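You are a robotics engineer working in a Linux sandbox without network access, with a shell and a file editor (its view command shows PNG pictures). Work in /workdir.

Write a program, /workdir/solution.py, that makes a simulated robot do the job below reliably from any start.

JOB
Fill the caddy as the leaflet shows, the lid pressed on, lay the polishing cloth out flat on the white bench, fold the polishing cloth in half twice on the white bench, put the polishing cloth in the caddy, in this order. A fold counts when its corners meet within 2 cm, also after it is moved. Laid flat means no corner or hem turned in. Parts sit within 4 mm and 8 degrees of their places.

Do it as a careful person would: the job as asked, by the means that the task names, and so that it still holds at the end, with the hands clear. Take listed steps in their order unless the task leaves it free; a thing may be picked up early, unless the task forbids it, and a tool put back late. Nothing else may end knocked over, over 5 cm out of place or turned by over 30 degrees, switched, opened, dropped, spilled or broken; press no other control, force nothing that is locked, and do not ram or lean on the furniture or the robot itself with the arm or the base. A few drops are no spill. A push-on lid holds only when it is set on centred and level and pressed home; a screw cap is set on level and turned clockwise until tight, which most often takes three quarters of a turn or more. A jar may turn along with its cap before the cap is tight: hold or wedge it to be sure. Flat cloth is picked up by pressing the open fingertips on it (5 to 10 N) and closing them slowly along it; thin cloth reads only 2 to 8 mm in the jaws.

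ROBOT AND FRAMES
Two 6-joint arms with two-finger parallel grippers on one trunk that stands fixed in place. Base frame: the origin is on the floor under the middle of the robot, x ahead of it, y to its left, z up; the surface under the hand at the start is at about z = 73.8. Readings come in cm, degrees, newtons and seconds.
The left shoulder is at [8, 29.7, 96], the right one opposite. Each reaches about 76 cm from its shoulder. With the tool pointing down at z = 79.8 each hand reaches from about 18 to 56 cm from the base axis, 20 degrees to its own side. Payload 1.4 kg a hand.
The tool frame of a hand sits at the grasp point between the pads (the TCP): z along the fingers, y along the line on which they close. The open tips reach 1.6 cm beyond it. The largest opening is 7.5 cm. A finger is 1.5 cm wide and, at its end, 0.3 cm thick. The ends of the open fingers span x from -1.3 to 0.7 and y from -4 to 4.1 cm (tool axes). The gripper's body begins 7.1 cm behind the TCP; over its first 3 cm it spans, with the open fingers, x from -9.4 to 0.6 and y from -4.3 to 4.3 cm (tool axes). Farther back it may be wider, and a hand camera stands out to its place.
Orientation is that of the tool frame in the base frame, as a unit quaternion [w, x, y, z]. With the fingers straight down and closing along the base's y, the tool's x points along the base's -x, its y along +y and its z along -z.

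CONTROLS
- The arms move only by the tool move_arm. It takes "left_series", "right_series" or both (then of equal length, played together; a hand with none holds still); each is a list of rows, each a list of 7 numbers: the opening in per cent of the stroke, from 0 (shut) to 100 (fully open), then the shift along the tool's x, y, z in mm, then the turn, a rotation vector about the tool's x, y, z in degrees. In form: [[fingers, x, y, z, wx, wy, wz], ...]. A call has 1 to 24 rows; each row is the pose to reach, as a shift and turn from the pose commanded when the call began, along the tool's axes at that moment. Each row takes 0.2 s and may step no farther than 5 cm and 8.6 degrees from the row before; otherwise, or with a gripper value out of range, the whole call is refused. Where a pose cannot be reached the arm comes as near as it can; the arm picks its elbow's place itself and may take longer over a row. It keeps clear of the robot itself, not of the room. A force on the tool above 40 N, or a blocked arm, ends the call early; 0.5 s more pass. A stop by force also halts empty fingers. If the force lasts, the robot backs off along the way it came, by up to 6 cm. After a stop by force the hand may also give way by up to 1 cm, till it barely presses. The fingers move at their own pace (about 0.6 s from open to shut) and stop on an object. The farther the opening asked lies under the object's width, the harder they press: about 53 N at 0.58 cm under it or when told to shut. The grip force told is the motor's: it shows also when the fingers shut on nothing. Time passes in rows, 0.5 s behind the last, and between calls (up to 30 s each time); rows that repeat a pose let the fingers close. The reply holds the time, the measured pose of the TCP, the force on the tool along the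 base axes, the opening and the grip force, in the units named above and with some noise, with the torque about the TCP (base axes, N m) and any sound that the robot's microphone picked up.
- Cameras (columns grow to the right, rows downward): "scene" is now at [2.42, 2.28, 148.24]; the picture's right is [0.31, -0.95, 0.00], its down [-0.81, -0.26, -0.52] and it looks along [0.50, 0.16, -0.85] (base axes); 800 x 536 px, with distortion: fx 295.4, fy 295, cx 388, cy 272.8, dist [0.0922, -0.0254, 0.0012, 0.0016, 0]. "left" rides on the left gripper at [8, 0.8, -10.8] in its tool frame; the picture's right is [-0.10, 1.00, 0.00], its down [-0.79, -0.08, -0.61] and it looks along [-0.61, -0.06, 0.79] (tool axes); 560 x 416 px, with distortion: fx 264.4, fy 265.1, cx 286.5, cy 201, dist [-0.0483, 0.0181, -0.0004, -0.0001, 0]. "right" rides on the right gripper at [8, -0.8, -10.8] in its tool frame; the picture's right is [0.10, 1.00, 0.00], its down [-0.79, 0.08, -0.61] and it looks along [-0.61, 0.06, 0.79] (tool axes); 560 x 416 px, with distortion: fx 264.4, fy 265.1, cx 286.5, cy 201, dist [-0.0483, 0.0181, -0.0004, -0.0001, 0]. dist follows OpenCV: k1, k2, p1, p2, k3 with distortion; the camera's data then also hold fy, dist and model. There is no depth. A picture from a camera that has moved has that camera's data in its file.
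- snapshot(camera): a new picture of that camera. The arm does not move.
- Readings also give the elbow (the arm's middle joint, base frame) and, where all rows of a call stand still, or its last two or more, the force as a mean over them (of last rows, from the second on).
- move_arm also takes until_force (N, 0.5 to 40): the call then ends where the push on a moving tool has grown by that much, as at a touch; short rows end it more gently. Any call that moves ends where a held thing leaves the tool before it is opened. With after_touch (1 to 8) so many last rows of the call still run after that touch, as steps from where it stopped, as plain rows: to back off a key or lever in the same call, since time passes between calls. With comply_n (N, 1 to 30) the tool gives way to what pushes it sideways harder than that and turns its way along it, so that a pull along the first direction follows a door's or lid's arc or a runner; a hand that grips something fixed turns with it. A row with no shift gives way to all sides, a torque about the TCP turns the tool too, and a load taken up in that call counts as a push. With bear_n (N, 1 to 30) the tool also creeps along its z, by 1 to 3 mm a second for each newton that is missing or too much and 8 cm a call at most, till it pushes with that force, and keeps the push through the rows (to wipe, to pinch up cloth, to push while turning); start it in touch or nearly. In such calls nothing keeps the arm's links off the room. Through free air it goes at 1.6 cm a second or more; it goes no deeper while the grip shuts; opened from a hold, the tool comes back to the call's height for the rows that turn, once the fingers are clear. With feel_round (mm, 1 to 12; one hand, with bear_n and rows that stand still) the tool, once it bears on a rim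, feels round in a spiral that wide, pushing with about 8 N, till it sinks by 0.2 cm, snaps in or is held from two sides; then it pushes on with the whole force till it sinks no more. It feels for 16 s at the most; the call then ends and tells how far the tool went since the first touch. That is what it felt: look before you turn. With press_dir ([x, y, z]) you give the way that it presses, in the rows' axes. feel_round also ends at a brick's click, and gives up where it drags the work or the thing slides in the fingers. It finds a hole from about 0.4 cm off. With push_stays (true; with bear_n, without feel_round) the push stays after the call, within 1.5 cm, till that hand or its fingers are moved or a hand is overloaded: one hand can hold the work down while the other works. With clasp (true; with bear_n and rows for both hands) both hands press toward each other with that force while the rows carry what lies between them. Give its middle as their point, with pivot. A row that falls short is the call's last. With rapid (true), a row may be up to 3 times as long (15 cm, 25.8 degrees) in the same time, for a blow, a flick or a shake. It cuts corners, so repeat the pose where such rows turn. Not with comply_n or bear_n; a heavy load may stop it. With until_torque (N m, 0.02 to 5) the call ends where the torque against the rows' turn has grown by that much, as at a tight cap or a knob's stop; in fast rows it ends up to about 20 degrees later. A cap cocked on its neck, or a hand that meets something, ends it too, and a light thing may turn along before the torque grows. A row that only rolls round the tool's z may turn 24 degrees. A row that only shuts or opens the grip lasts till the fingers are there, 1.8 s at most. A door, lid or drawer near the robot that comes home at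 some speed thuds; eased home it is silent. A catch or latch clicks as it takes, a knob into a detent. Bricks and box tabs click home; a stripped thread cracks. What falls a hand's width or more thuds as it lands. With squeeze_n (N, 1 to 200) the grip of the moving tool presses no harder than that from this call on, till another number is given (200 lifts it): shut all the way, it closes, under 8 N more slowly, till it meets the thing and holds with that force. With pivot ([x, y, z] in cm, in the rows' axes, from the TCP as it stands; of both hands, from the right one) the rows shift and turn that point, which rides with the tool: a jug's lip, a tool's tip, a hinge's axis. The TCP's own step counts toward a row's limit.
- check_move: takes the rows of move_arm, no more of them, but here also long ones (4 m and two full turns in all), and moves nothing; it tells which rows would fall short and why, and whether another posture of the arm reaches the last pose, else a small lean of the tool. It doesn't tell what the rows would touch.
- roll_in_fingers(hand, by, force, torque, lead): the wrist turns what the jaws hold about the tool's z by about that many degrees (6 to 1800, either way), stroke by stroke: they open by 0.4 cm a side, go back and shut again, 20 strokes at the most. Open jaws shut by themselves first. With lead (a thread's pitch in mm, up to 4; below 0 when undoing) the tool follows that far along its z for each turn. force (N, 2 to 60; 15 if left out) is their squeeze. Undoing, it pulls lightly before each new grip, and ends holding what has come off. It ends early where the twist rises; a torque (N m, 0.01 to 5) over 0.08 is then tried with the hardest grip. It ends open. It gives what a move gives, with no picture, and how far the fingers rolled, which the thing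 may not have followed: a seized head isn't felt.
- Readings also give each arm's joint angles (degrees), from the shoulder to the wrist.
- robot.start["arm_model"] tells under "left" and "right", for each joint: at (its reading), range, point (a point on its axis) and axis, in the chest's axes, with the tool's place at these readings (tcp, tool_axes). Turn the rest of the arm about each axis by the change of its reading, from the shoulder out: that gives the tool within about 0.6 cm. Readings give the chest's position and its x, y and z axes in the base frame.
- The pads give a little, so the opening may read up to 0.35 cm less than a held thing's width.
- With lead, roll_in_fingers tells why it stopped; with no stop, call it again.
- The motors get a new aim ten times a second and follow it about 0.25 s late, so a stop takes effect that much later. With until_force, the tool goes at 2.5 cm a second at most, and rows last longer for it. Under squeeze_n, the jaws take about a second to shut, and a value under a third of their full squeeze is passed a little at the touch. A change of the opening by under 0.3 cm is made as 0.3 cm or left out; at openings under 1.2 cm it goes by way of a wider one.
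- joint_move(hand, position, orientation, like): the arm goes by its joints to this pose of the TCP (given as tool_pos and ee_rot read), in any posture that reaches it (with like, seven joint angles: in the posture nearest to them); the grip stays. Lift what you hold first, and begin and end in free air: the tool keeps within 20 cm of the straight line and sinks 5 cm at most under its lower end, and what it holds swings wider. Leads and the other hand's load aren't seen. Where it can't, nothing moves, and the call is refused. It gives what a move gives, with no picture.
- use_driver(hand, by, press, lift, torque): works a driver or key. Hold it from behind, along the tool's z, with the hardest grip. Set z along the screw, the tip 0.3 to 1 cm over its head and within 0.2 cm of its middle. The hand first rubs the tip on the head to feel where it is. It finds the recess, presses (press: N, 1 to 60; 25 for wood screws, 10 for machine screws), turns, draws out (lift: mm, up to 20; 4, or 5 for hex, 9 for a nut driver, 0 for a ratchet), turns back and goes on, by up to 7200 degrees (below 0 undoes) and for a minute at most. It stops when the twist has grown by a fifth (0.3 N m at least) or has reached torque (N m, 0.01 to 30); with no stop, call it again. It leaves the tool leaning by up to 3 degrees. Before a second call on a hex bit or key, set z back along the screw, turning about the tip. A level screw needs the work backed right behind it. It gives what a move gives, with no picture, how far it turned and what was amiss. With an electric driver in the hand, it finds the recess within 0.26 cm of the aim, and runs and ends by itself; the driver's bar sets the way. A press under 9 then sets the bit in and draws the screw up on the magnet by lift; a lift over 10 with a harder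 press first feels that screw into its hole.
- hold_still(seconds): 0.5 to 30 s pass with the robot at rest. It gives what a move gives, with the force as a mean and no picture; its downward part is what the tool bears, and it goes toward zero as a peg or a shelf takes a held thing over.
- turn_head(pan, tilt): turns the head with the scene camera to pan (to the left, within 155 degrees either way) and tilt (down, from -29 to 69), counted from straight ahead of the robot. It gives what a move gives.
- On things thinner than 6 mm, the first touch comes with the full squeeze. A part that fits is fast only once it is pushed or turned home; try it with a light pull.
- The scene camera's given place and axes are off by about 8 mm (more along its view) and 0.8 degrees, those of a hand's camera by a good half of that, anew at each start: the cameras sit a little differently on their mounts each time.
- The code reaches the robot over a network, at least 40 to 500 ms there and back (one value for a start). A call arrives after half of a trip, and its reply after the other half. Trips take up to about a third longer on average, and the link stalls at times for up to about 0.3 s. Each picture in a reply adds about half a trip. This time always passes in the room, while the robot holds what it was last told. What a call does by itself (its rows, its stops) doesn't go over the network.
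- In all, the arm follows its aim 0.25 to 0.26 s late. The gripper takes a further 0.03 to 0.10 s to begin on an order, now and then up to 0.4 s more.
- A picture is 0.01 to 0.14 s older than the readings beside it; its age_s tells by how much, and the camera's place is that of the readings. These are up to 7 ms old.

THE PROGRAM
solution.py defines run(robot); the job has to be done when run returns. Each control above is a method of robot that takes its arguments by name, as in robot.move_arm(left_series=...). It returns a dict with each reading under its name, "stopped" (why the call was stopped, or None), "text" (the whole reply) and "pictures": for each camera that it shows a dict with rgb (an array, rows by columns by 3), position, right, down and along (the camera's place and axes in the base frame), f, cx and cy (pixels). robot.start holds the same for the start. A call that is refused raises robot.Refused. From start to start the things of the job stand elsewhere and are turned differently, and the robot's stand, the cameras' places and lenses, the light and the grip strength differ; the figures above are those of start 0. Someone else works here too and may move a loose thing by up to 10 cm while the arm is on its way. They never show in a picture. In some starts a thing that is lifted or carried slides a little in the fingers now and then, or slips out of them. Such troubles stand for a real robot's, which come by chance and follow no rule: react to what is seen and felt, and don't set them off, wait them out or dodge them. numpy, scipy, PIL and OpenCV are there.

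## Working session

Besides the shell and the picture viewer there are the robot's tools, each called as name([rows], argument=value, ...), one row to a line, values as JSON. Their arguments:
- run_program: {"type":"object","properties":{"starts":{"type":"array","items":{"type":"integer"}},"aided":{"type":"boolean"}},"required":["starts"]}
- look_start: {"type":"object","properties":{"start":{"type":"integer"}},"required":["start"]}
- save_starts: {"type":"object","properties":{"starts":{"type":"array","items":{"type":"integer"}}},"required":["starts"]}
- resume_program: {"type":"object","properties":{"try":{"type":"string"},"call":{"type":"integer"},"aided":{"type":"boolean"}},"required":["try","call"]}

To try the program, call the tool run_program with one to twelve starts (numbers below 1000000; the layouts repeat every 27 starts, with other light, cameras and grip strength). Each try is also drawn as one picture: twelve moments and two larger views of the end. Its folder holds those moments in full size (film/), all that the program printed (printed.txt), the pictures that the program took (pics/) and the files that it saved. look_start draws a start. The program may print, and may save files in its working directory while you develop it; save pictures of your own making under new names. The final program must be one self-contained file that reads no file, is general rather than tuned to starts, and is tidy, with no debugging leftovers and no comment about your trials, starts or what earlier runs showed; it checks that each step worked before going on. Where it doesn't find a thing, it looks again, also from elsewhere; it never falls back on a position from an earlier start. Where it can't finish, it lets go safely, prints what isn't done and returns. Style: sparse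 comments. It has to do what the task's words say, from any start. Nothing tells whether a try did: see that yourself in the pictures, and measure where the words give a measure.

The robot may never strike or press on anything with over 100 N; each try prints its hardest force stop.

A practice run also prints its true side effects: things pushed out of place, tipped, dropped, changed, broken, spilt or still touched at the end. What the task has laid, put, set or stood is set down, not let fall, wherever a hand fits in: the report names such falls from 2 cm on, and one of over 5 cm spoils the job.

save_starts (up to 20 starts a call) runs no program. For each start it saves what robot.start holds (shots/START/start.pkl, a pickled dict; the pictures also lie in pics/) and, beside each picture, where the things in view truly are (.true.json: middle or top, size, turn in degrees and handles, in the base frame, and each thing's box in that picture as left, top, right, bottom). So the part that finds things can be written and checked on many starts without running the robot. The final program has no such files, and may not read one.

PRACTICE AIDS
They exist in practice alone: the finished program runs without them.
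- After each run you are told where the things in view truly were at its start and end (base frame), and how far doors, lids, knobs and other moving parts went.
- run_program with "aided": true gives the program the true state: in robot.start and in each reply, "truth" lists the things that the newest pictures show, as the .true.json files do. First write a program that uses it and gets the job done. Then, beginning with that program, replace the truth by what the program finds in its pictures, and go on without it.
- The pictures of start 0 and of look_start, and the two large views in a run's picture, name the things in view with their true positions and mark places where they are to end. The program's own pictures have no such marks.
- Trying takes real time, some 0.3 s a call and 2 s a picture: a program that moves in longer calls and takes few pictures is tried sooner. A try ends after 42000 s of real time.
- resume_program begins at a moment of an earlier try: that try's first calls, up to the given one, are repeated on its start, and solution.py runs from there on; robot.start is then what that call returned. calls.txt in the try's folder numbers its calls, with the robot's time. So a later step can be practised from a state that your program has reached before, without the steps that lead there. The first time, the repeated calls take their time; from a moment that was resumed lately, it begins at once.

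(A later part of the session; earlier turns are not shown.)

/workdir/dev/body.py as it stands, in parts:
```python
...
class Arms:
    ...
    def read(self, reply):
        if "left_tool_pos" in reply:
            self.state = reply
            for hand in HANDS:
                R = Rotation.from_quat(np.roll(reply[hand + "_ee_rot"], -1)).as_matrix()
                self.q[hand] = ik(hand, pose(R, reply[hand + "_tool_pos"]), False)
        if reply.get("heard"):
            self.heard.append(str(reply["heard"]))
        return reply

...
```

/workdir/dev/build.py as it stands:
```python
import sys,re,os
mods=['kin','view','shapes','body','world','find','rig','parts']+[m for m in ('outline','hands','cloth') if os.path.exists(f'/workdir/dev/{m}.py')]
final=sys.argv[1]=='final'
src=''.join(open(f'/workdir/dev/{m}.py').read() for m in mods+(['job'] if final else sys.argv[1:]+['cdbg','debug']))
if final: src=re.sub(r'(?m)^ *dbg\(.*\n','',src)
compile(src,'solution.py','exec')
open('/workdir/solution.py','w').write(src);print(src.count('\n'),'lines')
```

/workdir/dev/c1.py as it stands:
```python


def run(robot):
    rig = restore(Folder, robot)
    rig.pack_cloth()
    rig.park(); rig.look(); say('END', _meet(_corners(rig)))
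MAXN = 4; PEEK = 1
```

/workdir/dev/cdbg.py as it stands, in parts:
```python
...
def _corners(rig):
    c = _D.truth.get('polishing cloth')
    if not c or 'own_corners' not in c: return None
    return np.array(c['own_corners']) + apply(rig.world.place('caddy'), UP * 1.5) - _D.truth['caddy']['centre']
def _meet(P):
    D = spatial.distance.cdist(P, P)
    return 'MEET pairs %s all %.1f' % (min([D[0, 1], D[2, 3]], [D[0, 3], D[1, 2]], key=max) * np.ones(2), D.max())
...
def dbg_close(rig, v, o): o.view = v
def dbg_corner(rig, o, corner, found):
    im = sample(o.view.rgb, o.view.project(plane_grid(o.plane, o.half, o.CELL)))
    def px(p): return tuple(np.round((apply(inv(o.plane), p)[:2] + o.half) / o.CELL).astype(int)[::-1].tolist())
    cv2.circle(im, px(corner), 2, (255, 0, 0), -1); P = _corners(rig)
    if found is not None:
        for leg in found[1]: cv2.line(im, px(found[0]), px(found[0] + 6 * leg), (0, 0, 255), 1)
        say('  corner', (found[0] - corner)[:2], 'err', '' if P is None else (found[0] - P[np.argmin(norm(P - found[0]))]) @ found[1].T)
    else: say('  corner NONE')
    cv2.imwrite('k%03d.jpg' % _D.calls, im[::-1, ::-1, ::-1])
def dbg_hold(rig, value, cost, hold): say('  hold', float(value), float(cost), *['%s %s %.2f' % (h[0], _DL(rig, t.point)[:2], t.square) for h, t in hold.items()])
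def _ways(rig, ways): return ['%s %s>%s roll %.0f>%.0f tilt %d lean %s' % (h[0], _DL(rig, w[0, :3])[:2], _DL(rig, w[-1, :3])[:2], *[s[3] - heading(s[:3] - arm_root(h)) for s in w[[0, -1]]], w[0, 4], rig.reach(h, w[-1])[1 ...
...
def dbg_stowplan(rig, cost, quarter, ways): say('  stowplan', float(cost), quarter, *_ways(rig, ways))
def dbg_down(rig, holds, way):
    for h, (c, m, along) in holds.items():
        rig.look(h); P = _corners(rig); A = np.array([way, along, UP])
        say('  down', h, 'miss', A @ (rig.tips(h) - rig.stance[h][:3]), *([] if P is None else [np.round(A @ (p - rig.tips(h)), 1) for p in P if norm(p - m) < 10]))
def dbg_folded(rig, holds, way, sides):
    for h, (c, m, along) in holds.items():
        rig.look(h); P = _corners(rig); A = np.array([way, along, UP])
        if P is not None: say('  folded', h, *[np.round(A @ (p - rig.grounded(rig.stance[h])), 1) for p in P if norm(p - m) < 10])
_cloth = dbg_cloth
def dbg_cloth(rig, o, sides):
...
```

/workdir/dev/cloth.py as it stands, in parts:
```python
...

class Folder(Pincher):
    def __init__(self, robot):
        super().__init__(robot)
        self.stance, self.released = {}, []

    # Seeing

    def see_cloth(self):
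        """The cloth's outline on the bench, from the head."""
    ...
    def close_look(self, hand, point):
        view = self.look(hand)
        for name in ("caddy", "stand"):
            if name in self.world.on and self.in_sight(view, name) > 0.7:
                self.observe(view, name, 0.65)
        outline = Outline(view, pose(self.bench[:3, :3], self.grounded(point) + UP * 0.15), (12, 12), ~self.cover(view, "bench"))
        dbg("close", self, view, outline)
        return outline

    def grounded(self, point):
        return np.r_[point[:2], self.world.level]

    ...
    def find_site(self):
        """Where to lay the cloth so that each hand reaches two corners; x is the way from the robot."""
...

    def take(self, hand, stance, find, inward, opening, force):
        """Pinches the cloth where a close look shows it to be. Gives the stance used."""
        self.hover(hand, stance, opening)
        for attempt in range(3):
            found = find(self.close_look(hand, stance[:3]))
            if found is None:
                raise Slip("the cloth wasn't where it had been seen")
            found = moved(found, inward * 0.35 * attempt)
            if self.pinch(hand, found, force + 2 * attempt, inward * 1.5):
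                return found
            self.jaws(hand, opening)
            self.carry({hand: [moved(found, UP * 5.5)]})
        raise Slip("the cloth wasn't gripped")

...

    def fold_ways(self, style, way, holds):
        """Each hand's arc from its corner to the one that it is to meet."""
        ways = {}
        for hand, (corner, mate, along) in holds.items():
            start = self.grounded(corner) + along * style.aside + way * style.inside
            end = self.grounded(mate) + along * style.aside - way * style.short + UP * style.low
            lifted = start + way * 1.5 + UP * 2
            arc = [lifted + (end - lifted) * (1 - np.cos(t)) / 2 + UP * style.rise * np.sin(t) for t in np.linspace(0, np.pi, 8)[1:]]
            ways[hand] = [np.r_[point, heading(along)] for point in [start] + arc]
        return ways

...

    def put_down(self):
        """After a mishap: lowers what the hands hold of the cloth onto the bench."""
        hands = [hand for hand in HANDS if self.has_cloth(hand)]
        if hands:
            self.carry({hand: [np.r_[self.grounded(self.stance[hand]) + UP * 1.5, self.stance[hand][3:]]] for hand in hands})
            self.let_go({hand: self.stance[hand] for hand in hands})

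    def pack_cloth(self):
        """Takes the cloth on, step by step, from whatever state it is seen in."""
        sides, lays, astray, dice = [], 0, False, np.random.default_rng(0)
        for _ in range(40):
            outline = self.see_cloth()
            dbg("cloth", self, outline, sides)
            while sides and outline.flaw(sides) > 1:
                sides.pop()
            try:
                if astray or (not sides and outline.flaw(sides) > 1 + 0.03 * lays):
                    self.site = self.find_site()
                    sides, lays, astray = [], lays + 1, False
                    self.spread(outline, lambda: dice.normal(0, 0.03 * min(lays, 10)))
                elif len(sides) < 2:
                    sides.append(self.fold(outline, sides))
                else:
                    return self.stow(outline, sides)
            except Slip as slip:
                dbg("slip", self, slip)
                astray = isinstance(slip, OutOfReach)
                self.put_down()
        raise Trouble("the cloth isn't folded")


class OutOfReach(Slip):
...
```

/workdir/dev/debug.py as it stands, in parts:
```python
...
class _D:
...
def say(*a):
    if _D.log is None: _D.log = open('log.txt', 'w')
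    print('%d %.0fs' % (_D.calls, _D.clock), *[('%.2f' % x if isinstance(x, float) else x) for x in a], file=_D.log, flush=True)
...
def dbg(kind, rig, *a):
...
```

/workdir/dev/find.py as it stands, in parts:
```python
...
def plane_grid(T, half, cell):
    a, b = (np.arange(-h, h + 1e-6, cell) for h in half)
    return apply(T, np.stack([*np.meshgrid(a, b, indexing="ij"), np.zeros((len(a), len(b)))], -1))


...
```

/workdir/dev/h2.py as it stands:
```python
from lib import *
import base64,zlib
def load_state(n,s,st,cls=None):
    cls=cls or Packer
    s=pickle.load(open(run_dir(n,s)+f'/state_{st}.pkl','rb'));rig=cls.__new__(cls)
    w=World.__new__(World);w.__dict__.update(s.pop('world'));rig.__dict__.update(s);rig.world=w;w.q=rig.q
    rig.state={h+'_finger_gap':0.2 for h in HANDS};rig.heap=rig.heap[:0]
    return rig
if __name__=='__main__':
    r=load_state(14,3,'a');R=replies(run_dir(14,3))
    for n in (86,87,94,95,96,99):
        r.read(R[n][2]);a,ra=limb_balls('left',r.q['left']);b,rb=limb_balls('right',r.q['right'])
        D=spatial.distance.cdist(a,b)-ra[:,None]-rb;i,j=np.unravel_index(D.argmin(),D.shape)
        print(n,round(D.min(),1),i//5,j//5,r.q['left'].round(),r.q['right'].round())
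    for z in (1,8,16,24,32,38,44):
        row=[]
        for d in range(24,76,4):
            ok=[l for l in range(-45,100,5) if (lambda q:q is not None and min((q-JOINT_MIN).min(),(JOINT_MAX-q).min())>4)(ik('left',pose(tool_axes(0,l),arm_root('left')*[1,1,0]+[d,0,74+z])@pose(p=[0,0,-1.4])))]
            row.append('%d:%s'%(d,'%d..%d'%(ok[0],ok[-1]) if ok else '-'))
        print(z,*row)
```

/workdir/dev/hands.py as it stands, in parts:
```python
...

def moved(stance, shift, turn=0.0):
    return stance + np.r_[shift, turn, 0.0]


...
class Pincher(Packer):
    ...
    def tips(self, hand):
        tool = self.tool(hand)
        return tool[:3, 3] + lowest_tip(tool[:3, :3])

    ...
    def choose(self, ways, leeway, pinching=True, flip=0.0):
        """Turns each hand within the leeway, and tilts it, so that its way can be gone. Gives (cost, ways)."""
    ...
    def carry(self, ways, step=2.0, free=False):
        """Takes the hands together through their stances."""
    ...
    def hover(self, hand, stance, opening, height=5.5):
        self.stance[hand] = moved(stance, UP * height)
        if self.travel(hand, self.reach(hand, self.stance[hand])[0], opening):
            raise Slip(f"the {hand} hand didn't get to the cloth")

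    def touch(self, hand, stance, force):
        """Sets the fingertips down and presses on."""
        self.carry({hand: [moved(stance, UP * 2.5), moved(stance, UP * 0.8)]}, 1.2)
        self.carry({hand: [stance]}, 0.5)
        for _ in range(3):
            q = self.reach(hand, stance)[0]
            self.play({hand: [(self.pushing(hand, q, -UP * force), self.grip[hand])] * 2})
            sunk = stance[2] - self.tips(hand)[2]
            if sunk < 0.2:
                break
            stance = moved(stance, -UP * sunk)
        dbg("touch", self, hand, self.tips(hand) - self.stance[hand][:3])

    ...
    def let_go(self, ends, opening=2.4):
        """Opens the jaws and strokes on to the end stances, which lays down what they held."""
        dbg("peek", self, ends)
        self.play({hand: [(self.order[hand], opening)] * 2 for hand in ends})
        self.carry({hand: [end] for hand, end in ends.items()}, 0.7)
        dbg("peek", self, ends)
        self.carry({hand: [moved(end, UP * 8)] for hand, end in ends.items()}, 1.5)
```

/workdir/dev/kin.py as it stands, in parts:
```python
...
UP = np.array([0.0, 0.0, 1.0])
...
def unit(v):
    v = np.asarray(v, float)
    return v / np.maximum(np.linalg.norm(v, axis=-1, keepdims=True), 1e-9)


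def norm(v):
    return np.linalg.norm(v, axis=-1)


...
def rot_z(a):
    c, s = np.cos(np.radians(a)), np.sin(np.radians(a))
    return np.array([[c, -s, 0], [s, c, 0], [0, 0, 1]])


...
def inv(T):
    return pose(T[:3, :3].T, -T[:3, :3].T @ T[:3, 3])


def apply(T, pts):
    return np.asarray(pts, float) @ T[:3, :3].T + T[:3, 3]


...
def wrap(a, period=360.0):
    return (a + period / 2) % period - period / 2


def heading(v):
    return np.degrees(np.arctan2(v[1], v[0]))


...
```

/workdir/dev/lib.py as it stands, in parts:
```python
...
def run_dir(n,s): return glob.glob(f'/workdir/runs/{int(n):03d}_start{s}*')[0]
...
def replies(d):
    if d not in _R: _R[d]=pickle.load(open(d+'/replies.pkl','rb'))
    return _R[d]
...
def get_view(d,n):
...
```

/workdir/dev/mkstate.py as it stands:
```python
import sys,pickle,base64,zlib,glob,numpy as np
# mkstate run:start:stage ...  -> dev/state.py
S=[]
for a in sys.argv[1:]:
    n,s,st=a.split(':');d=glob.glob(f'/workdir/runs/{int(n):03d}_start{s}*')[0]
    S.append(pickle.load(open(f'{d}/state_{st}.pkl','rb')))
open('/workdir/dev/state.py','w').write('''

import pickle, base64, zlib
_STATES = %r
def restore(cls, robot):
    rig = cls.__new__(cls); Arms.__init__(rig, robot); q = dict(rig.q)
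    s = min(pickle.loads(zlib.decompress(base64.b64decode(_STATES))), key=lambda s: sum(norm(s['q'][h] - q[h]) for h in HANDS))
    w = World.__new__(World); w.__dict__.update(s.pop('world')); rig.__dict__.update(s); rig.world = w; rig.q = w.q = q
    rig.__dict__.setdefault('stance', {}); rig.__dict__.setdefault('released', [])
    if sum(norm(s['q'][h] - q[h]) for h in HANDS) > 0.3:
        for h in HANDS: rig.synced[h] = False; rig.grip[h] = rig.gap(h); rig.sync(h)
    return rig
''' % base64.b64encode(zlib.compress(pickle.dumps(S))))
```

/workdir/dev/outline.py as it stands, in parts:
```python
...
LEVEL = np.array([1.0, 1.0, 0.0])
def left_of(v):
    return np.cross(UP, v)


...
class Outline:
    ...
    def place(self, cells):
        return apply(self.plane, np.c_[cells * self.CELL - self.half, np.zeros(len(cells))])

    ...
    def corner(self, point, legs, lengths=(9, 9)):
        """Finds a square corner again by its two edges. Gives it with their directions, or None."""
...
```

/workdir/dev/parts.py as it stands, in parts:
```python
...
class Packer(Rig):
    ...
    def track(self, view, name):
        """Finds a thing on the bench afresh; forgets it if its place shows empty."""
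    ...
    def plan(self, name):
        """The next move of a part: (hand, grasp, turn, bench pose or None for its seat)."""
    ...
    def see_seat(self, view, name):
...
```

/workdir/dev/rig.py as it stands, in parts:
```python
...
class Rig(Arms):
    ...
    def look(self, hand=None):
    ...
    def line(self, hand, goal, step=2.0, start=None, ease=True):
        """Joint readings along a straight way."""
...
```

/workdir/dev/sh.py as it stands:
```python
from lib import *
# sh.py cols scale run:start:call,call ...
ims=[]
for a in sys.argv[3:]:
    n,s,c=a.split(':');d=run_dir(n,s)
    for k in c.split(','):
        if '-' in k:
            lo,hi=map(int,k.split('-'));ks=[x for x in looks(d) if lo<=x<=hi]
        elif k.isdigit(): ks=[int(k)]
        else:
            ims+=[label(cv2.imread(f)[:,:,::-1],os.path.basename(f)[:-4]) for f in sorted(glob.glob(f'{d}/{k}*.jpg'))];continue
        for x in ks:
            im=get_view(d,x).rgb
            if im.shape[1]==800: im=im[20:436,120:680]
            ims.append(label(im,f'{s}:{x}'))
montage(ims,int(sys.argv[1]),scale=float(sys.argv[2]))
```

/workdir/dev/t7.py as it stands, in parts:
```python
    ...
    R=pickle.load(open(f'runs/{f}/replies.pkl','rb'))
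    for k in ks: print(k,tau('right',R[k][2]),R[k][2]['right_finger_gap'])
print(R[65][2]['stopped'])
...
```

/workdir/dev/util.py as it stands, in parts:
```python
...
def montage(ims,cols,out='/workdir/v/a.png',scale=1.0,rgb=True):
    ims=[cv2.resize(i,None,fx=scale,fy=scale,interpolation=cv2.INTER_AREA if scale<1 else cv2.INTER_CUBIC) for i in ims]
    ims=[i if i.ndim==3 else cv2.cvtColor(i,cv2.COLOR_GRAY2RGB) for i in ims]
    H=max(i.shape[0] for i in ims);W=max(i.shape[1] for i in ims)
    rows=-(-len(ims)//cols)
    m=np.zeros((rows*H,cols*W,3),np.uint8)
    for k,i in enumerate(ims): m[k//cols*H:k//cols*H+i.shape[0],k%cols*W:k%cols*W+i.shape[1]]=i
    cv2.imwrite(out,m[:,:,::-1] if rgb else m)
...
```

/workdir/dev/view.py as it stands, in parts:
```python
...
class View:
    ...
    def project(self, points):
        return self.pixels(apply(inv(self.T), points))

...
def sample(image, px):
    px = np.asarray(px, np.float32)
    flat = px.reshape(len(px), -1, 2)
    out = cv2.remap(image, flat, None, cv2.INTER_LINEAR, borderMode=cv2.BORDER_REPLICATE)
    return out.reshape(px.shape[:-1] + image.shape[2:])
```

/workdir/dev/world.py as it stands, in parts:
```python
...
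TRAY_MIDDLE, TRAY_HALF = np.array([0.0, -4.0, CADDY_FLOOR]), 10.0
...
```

```bash
cd /workdir/dev; ./lg 31 7 0 999 'follow\|route\| obs \|touch\|STAGE\| inf ' 170 | head -70; python sh.py 5 0.9 31:7:c; cp ../v/a.png ../v/b.png; python sh.py 4 0.6 31:7:p
```

```text
3 507s track None stand 0.39 [81.4 -4.04 75.38] False
3 507s CLOTH 0 area 0.93 flaw 1.62 [28.2 28.9] 0.60 1.20 open 0.94 
3 507s hold 1.80 1.34 l [ 3.1 41.7] 0.59 r [29.2 52.8] 0.31
3 507s hold 1.79 2.13 l [29.2 52.8] 0.31 r [ 3.1 41.7] 0.59
3 507s hold 1.64 0.58 l [40. 26.3] 0.53 r [29.2 52.8] 0.31
3 507s hold 1.64 0.28 l [14.1 16.6] 0.20 r [ 3.1 41.7] 0.59
11 524s pinch right 0.18 [75.39 12. ]
19 538s pinch left 0.26 [-84.61 12. ]
21 544s stretch 26.89 24.41
22 545s lay -0.04 l [44.4 36.1]>[ 9.6 23.4] roll -96>-104 tilt 12 lean 0 r [35.8 59.7]>[ 1.1 47. ] roll 51>18 tilt 12 lean 0
25 554s peek left [14.6 25.5 1. ] [15.8 25.1 4. ]
26 554s peek right [ 6.3 48.1 1.1] [ 5.7 49.2 0.1]
29 557s peek left [ 9.8 23.5 0.8] [14.3 22.7 1.5]
30 557s peek right [ 1. 46.8 0.7] [ 5.3 49.3 0.1]
35 569s track None stand 0.81 [55.36 -3.16 75.38] False
35 569s CLOTH 0 area 0.96 flaw 0.84 [29.1 29.1] 1.20 0.80 open 0.97 
35 569s foldplan 0.32 l [13.6 22.8]>[38.7 30.9] roll -104>-97 tilt 0 lean 4 r [ 5.2 48.5]>[30.3 56.7] roll 26>49 tilt 24 lean 7
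35 569s foldplan 3.82 l [40.9 31.7]>[15.8 23.5] roll -109>-115 tilt -24 lean 0 r [32.5 57.4]>[ 7.4 49.2] roll 32>10 tilt 35 lean 0
38 579s corner [-0.65 -0.94] err [ 0.22 -1.28]
44 588s pinch left 0.16 [-99.13 0. ]
46 592s corner [-0.59 0.4 ] err [ 0.07 -0.46]
52 601s pinch right 0.16 [80.87 24. ]
54 606s corner [-1.59 1.72] err [-0.09 0.54]
55 606s corner [-1.05 1.32] err [-0.07 -0.02]
58 609s down left miss [0.1 0.03 0.19] [ 2.9 -1.1 -0.9] [-0.2 0.8 2.1]
59 609s down right miss [-0.04 0.07 0.47] [ 2.6 -0.8 -1.4] [ 0. -0.5 0.1]
60 609s peek left [37.5 29.1 1.2] [37. 29.8 3.3]
61 609s peek right [29.4 55.2 1.5] [29.3 55.7 1.6]
64 613s peek left [42. 30.4 0.5] [42.6 30.4 1.5]
65 613s peek right [34.3 56.7 0.7] [35.3 56.9 0.9]
67 615s folded left [-2. -1.2 0.1] [ 0.9 -0.5 0.1]
68 615s folded right [-2. -0.8 0.1] [ 0.9 -0. 0.1]
71 625s CLOTH 1 area 0.53 flaw 0.72 [15.8 29.6] 0.90 0.70 open 0.54 MEET pairs [3.01 3.01] all 29.4
71 625s foldplan 14.16 l [29.3 53.8]>[35.7 31.7] roll 20>-4 tilt 24 lean 0
71 625s foldplan 0.87 l [36.2 30. ]>[29.8 52.1] roll -6>19 tilt 12 lean 4
73 631s corner [ 0.63 -0.5 ] err [ 0.24 -0.41]
80 642s pinch left 0.18 [-7.07 12. ]
82 646s corner [2.43 2.73] err [-0.2 0.23]
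85 649s down left miss [-0.13 0.13 -0.35] [ 4.8 -2.6 -0.8] [ 3.5 -7. -0.8] [-0.2 -5.6 2.1]
86 649s peek left [31.4 50.7 0.9] [32.6 56. 0.1]
89 654s peek left [30. 58. 2.1] [32.7 56.1 0.1]
91 656s folded left [-2.3 -2.6 0.1] [-3.6 -6.8 0.1] [-5.7 -5.7 2.9]
94 662s CLOTH 2 area 0.32 flaw 1.84 [15.7 18.2] 4.30 3.40 open 0.34 MEET pairs [17.62 4.47] all 21.3
94 662s hold 1.41 3.48 l [25. 40.3] 0.06 r [21.7 52.5] 0.86
94 662s hold 0.99 1.37 l [42.9 34.6] 0.05 r [21.7 52.5] 0.86
94 662s hold 0.96 2.32 l [40.1 43.6] 0.03 r [21.7 52.5] 0.86
102 679s pinch right 0.31 [49.24 35. ]
112 696s pinch left 0.00 [29.24 24. ]
122 708s pinch left 0.00 [29.24 24. ]
132 721s pinch left 0.21 [29.24 24. ]
138 731s stretch 33.28 31.36
139 732s lay -0.95 l [46.6 24. ]>[11.9 11.3] roll 93>71 tilt 12 lean 0 r [35.7 54.1]>[ 0.9 41.4] roll 47>14 tilt 12 lean 0
142 741s peek left [16.3 13.4 0.6] [17.5 12.6 1.9]
143 741s peek right [ 6.9 42. 1.7] [14.5 38.6 0.1]
146 745s peek left [11.6 11.1 0.5] [15.3 12.5 0.1]
147 745s peek right [ 1.1 41.4 0.6] [14.1 38.7 0.1]
151 754s CLOTH 0 area 0.67 flaw 11.03 [19.8 29.4] 2.60 5.90 open 0.70 
151 754s Traceback (most recent call last):
 File "solution.py", line 2442, in run
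 _run(Spy(robot))
 ~~~~^^^^^^^^^^^^
 File "solution.py", line 2320, in run
 rig.pack_cloth()
 ~~~~~~~~~~~~~~^^
 File "solution.py", line 2283, in pack_cloth
 dbg("cloth", self, outline, sides)
 ~~~^^^^^^^^^^^^^^^^^^^^^^^^^^^^^^^
 File "solution.py", line 2436, in dbg
 elif 'dbg_' + kind in globals(): globals()['dbg_' + kind](rig, *a)
 ~~~~~~~~~~~~~~~~~~~~~~~~^^^^^^^^^
```

View /workdir/v/b.png

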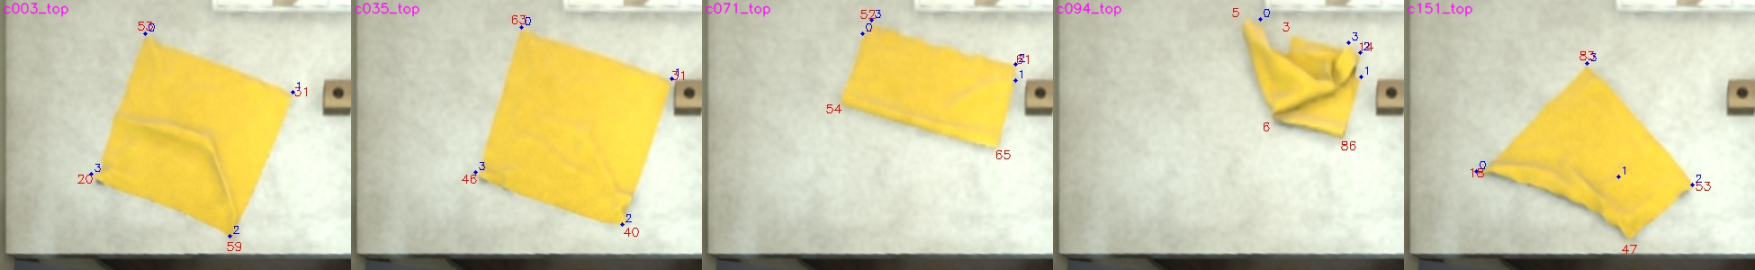

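View /workdir/v/a.png

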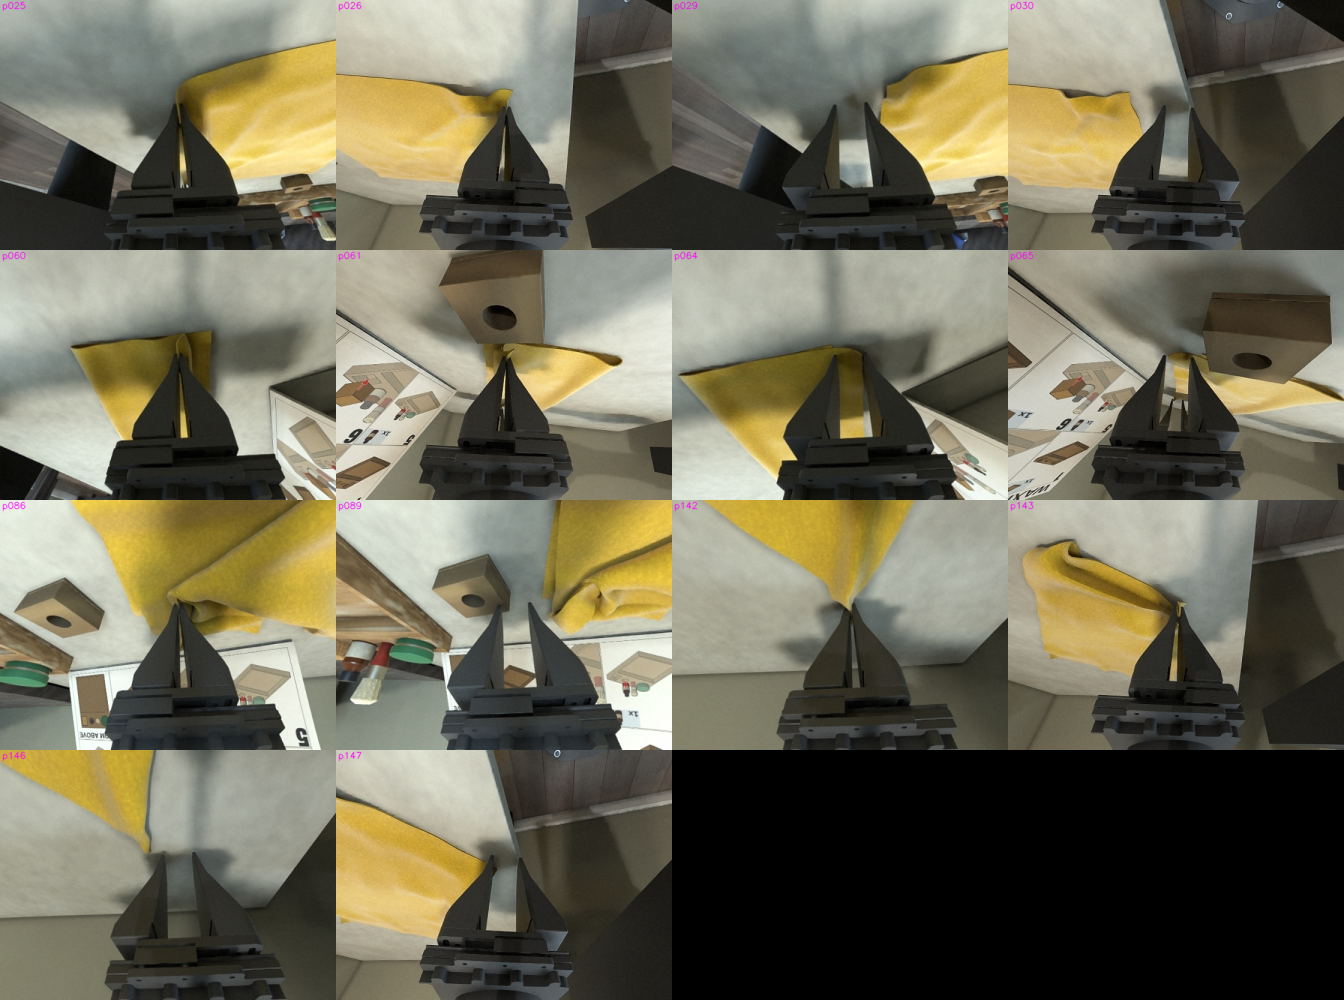

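```bash
cd /workdir/dev && cp cloth.py cloth_flip.txt && python - <<'E'
s=open('cloth.py').read()
a=s.index('    def fold_ways(');b=s.index('    def put_down')
s=s[:a]+'''    def take_side(self, hand, stance, ends, opening, force):
        """Pinches at the stance, gone along with the two corners of a side to where a close look shows them."""
        def find(outline):
            found = [outline.corner(end, (along * sign, inward)) for end, sign in zip(ends, (1, -1))]
            dbg("corner", self, outline, ends, found)
            if None in found:
                return None
            (a, _), (b, _) = found
            turn = rot_z(heading(b - a) - heading(along))
            return moved(stance, ((a + b) / 2 + turn @ (stance[:3] - middle) - stance[:3]) * LEVEL)

        along, middle = unit(ends[1] - ends[0]), ends.mean(0)
        inward = left_of(along)
        return self.take(hand, stance, find, inward, opening, force, 9.0, 0.0)

    def trail_ways(self, starts, way, place, turn):
        """Ways that lift the cloth by a crease and draw it out, crease first, over the place."""
        middle = np.mean([start[:3] for start in starts.values()], 0)
        way = rot_z(turn) @ way
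        return {hand: [start, moved(start, UP * 18)]
                + [np.r_[place + rot_z(turn) @ (start[:3] - middle) + way * ahead + UP * z, start[3] + turn] for ahead, z in TRAIL]
                for hand, start in starts.items()}

    def fold(self, outline, sides):
        """Lifts the cloth by its middle line, so that the halves hang together. Gives the crease's side."""
        box = outline.box()
        best = (np.inf,)
        for out in np.vstack([box[1], -box[1]]):
            if sides and out @ sides[0] > -0.7:
                continue
            for team in [{hand: out} for hand in HANDS] if sides else [{"left": out, "right": -out}]:
                ends = {hand: box_side(*box, side) for hand, side in team.items()}
                starts = {hand: np.r_[self.grounded(ends[hand].mean(0)) - side * INSET[len(sides)], heading(-side)]
                          for hand, side in team.items()}
                for way in (left_of(out), -left_of(out)):
                    turn = wrap(heading(self.site[:3, 0]) - heading(way), 90)
                    cost, ways = self.choose(self.trail_ways(starts, way, self.site[:3, 3], turn), 8, flip=0.5)
                    if cost < best[0]:
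                        best = (cost, ways, ends, [rot_z(turn) @ side for side in sides + [way]])
        if np.isinf(best[0]):
            raise OutOfReach("the cloth lies badly for folding")
        cost, ways, ends, creases = best
        dbg("lay", self, cost, ways)
        for hand, way in ways.items():
            self.take_side(hand, way[0], ends[hand], 3.6, 8)
        self.carry({hand: way[1:2] for hand, way in ways.items()})
        dbg("peek", self, ways)
        self.carry({hand: way[2:] for hand, way in ways.items()}, 1.5)
        self.let_go({hand: way[-1] for hand, way in ways.items()}, 3.6)
        dbg("folded", self, ways, creases)
        return creases

    def stow(self, outline, sides):
        """Carries the folded cloth by its last crease and draws it out flat in the tray."""
        box = outline.box()
        out = max(np.vstack([box[1], -box[1]]), key=lambda side: side @ sides[1])
        ends = box_side(*box, out)
        start = np.r_[self.grounded(ends.mean(0)) - out * INSET[2], heading(out) + 90]

        def path(hand, quarter):
            caddy = self.world.place("caddy")
            turn = wrap(heading(caddy[:3, 0]) + 90 * quarter - heading(out))
            way = self.trail_ways({hand: start}, out, apply(caddy, TRAY_MIDDLE), turn)[hand]
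            return [start, moved(start, UP * 28), moved(way[2], UP * 10)] + way[2:]

        cost, ways, quarter = min(((*self.choose({hand: path(hand, quarter)}, 16), quarter)
                                   for hand in HANDS for quarter in range(4)), key=lambda plan: plan[0])
        dbg("stowplan", self, cost, quarter, ways)
        if ways is None:
            raise OutOfReach("the folded cloth can't be brought to the caddy")
        (hand, way), = ways.items()
        self.take_side(hand, way[0], ends, 5.0, 8)
        self.carry({hand: way[1:3]}, free=True)
        view = self.look(hand)
        if not self.see_seat(view, None) and not self.track(view, "caddy"):
            self.track(self.look(), "caddy")
        dbg("peek", self, ways)
        way[:, :3] = np.array(path(hand, quarter))[:, :3]
        self.carry({hand: way[2:]}, 1.2)
        self.let_go({hand: way[-1]}, 4.0)
        dbg("folded", self, ways, sides)

'''+s[b:]
a=s.index('FOLDS = ');b=s.index('class Folder')
s=s[:a]+'''INSET = (1.6, 6.0, 0.6)
TRAIL = ((-14, 18), (-13, 15), (-5, 11), (2, 4), (4.5, 1.8), (6, 1.2))


'''+s[b:]
s=s.replace("def take(self, hand, stance, find, inward, opening, force):","def take(self, hand, stance, find, inward, opening, force, height=5.5, lead=1.5):")
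s=s.replace("self.hover(hand, stance, opening)","self.hover(hand, stance, opening, height)").replace("force + 2 * attempt, inward * 1.5)","force + 2 * attempt, inward * lead)").replace("moved(found, UP * 5.5)","moved(found, UP * height)")
s=s.replace("(12, 12), ~self.cover","(20, 20), ~self.cover")
s=s.replace("sides.append(self.fold(outline, sides))","sides = self.fold(outline, sides)")
s=s.replace("                    self.site = self.find_site()\n","").replace("            try:\n                if astray","            self.site = self.find_site()\n            try:\n                if astray")
open('cloth.py','w').write(s)
s=open('hands.py').read()
s=s.replace('''def moved(stance, shift, turn=0.0):
    return stance + np.r_[shift, turn, 0.0]''','''def moved(stance, shift):
    return np.r_[stance[:3] + shift, stance[3:]]''')
s=s.replace('''        self.carry({hand: [moved(stance, UP * 2.5), moved(stance, UP * 0.8)]}, 1.2)
''','''        self.carry({hand: [moved(stance, UP * 3), moved(stance, UP * 1.4)]}, 1.2, free=True)
        dbg("touch", self, hand, self.tips(hand) - self.stance[hand][:3])
        if norm((self.tips(hand) - stance[:3]) * LEVEL) > 0.2:
            self.carry({hand: [moved(stance, UP * 1.1)]}, free=True)
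''')
open('hands.py','w').write(s)
open('outline.py','a').write('''

def box_side(middle, axes, size, out):
    """The two corners, anticlockwise, of the side that faces this way."""
    depth, width = np.abs([axes @ out, axes @ left_of(out)]) @ size / 2
    return np.array([middle + out * depth + left_of(out) * width * sign for sign in (-1, 1)])
''')
s=open('cdbg.py').read()
a=s.index('def dbg_corner');b=s.index('def dbg_hold')
s=s[:a]+'''def dbg_corner(rig, o, ends, found):
    im = sample(o.view.rgb, o.view.project(plane_grid(o.plane, o.half, o.CELL)))
    def px(p): return tuple(np.round((apply(inv(o.plane), p)[:2] + o.half) / o.CELL).astype(int)[::-1].tolist())
    for c, f in zip(ends, found):
        cv2.circle(im, px(c), 2, (255, 0, 0), -1)
        for leg in f[1] if f else []: cv2.line(im, px(f[0]), px(f[0] + 6 * leg), (0, 0, 255), 1)
    say('  corner', *[f and (f[0] - c)[:2] for c, f in zip(ends, found)])
    cv2.imwrite('k%03d.jpg' % _D.calls, im[::-1, ::-1, ::-1])
'''+s[b:]
a=s.index('def dbg_down');b=s.index('_cloth = dbg_cloth')
s=s[:a]+'''def dbg_folded(rig, ways, creases):
    for h in ways: v = rig.look(h); cv2.imwrite('p%03d.jpg' % _D.calls, v.rgb[:, :, ::-1])
    P = _corners(rig); A = np.array([creases[-1], left_of(creases[-1]), UP])
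    if P is not None: say('  FOLDED', np.round((P - rig.grounded(np.mean([w[-1] for w in ways.values()], 0))) @ A.T, 1).tolist(), _meet(P))
'''+s[b:]
open('cdbg.py','w').write(s)
E
sed -i 's/^MAXN = 4/MAXN = 3/' c1.py; python mkstate.py 31:7:s35 20:6:flat && python build.py state c1
```

```text
2438 lines
```

resume_program(try="031_start7", call=333, aided=true)

```text
start 7: the program ran to its end; ended at 653 s after 48 calls; force stops 0; side effects: none; picture: runs/032_start7/film.png
truly, at the start (base frame, cm): caddy middle [53.3, -23.3, 76.4], turned -96.0 degrees; beeswax tin middle [61.7, 17.6, 77.1], turned 18.0 degrees; round wax brush middle [64.2, 10.0, 80.4], turned 146.0 degrees; small oil flask middle [54.2, 3.0, 79.1], turned -13.0 degrees; cork block middle [45.8, 9.5, 77.3], turned -10.0 degrees; tin lid middle [53.8, 25.2, 75.5], turned -84.0 degrees; polishing cloth middle [39.6, 37.1, 77.3], its own corners [[42.9, 33.4, 75.0], [48.8, 41.9, 75.8], [41.4, 41.6, 79.3], [27.8, 36.1, 75.1]], 20% lying open; white bench top [61.0, 10.1, 75.0], turned -82.0 degrees; caddy top [49.3, -22.9, 75.5], turned -96.0 degrees; brush stand middle [56.0, -3.8, 76.1], turned -82.0 degrees
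truly, at the end (base frame, cm): caddy middle [53.3, -23.3, 76.4], turned -96.0 degrees; beeswax tin middle [64.7, -17.2, 77.7], turned -47.0 degrees; round wax brush middle [64.2, -22.4, 81.0], turned 71.0 degrees; small oil flask middle [63.9, -26.9, 79.7], turned 11.0 degrees; cork block middle [63.2, -32.2, 77.9], turned -96.0 degrees; tin lid middle [64.7, -17.2, 79.6], turned -148.0 degrees; polishing cloth middle [46.4, 21.0, 75.3], its own corners [[41.9, 36.4, 75.9], [36.9, 7.9, 76.2], [36.2, 9.2, 76.0], [45.0, 36.6, 76.1]], 51% lying open; white bench top [61.0, 10.1, 75.0], turned -82.0 degrees; caddy top [49.3, -22.9, 75.5], turned -96.0 degrees; brush stand middle [56.0, -3.8, 76.1], turned -82.0 degrees
KeyError: 'enough'
a96 F51 42:the cloth wasn't where it had been seen F51 46:the cloth wasn't where it had been seen F51 real 128s
```

```bash
cd /workdir/dev; ./lg 32 7 0 999 'follow\|route\| obs \|STAGE\| inf \|^ ' 170 | head -70; python sh.py 5 0.55 32:7:c 32:7:k 32:7:p
```

```text
3 570s CLOTH 0 area 0.96 flaw 0.85 [29.1 29.1] 1.20 0.80 open 0.97 
3 570s lay 0.46 l [27.1 27.8]>[31.9 25.1] roll -99>-105 tilt 0 lean 0 r [19. 52.4]>[23. 49.4] roll 40>37 tilt 24 lean 0
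6 582s corner [-1.17 0.43] [-2.1 -1.3]
7 584s touch left [-0.32 0.13 -0.1 ]
11 588s touch left [-0.44 0.04 -0.61]
14 593s pinch left 0.70 [-99.12 0. ]
16 596s corner [-0.61 2.03] [-0.33 0.66]
17 599s touch right [-0.09 0.04 -0.02]
19 601s touch right [-0.1 0.04 0.15]
22 606s pinch right 0.18 [80.88 24. ]
24 608s peek left [27.1 28. 18.2] [26.9 26.8 6.8]
25 608s peek right [19.1 52.1 18. ] [18.5 54.1 5. ]
28 616s peek left [31.9 25.4 1.2] [23.7 19.7 1. ]
29 616s peek right [23.2 48.8 1.4] [11.2 46.8 1.3]
32 618s peek left [32. 25. 1.3] [23.7 19.6 1.2]
33 618s peek right [23. 49.3 1. ] [11.2 46.7 1.3]
36 620s FOLDED [[-12.6, 14.5, 1.0], [-12.0, -14.4, 1.3], [-13.0, -13.3, 1.1], [-9.6, 15.3, 1.2]] MEET pairs [3.11 1.49] all 29.8
40 631s CLOTH 1 area 0.51 flaw 0.61 [15. 29.7] 1.30 0.80 open 0.51 MEET pairs [3.11 1.49] all 29.8
40 631s lay 0.00 l [20.9 34.9]>[19.7 40.8] roll 2>10 tilt 0 lean 0
42 638s corner None [-0.21 -0.26]
42 638s SLIP the cloth wasn't where it had been seen
44 642s CLOTH 1 area 0.51 flaw 0.61 [15. 29.7] 1.30 0.80 open 0.51 MEET pairs [3.11 1.49] all 29.8
44 642s lay 0.00 l [20.9 34.9]>[19.7 40.8] roll 2>10 tilt 0 lean 0
46 648s corner None [-0.26 -0.22]
46 648s SLIP the cloth wasn't where it had been seen
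48 653s CLOTH 1 area 0.51 flaw 0.59 [15. 29.7] 1.20 0.80 open 0.51 MEET pairs [3.11 1.49] all 29.8
48 653s Traceback (most recent call last):
KeyError: 'enough'
```

View /workdir/v/a.png

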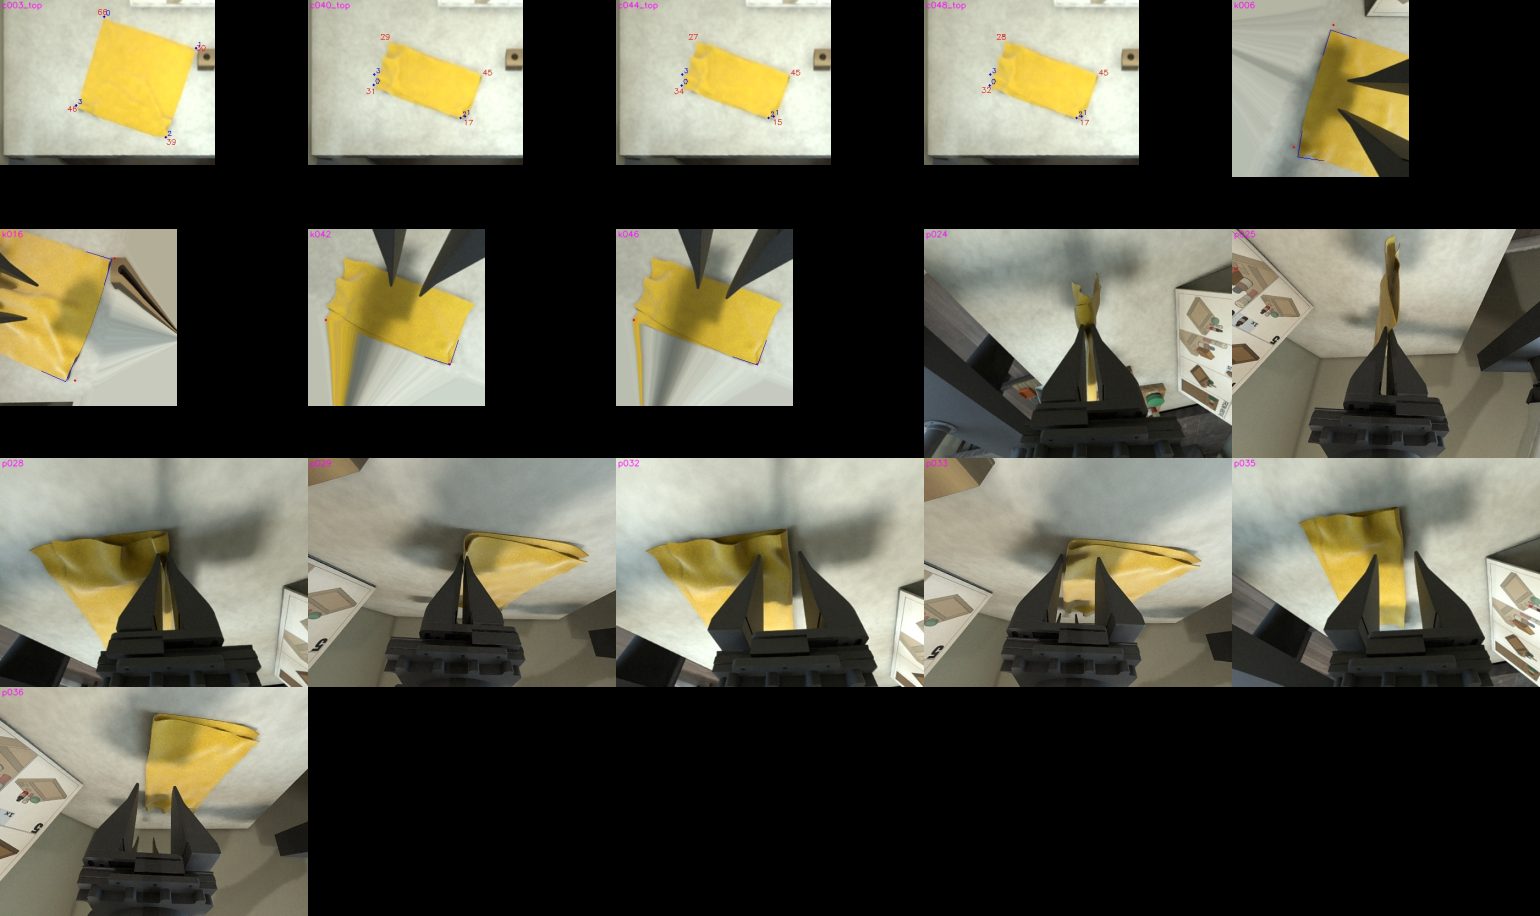

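```bash
cd /workdir/dev; python - <<'E'
from h2 import *
np.set_printoptions(precision=1,suppress=True,linewidth=200)
d=run_dir(32,7);R=replies(d)
for n in (6,16,24,28,32):
    v=get_view(d,n);P=np.array(v.truth['polishing cloth']['own_corners'])
    T=v.info['tools'];tl,tr=[apply(T[h],[0,0,1.4]) for h in HANDS]
    A=rot_z(-9.1).T
    print(n,((P-tl)@A.T).round(1).tolist(),((tr-tl)@A.T))
for n in range(11,15): print(n,R[n][2]['left_finger_gap'],R[n][2]['left_tool_pos'],R[n][2]['left_wrist_force'],R[n][2]['clock'])
for n in range(19,23): print(n,R[n][2]['right_finger_gap'],R[n][2]['right_tool_pos'],R[n][2]['right_wrist_force'],R[n][2]['clock'])
ims=[get_view(d,n).rgb[10:290,c:c+330] for n,c in ((24,100),(25,100),(28,40),(33,200),(35,80),(36,200))]
montage(ims,3,scale=1.6)
E
```

```text
6 [[15.2, 1.7, -9.5], [14.8, -27.8, -9.5], [-13.7, -27.5, -9.5], [-13.4, 0.6, -8.1]] [-17.9 -50.4  16.9]
16 [[15.9, 2.9, -2.7], [16.3, -26.5, -2.7], [-12.7, -25.5, -2.6], [-7.5, 2.8, -1.8]] [  1.2 -24.7   7. ]
24 [[4.1, 0.8, -15.4], [1.0, -27.8, -13.7], [0.2, -26.8, -14.1], [-0.1, 0.8, -12.0]] [ -0.1 -24.7   0.1]
28 [[-12.0, 1.9, -0.8], [-12.5, -27.1, -0.5], [-13.4, -25.9, -0.6], [-9.0, 2.6, -0.8]] [ -1.1 -24.3   0.4]
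32 [[-12.1, 1.6, -1.0], [-12.5, -27.4, -0.7], [-13.4, -26.2, -0.9], [-9.1, 2.3, -0.8]] [ -1.  -25.3  -0.1]
11 3.64 [49.03, 27.91, 76.88] [0.5, 0.0, 9.1] 587.9
12 0.75 [48.93, 28.01, 76.87] [2.4, -0.5, 10.6] 590.6
13 0.75 [48.92, 28.01, 76.86] [1.7, -0.5, 9.9] 591.4
14 0.7 [49.57, 27.8, 79.69] [0.8, -0.6, -3.5] 592.8
19 3.56 [45.5, 5.46, 76.91] [-7.4, -6.5, 11.2] 600.7
20 0.21 [45.33, 5.56, 76.89] [-1.8, -1.4, 10.5] 604.0
21 0.21 [45.33, 5.56, 76.89] [-1.2, -2.2, 10.7] 604.7
22 0.18 [45.47, 5.56, 78.58] [0.0, -0.7, -3.4] 606.1
```

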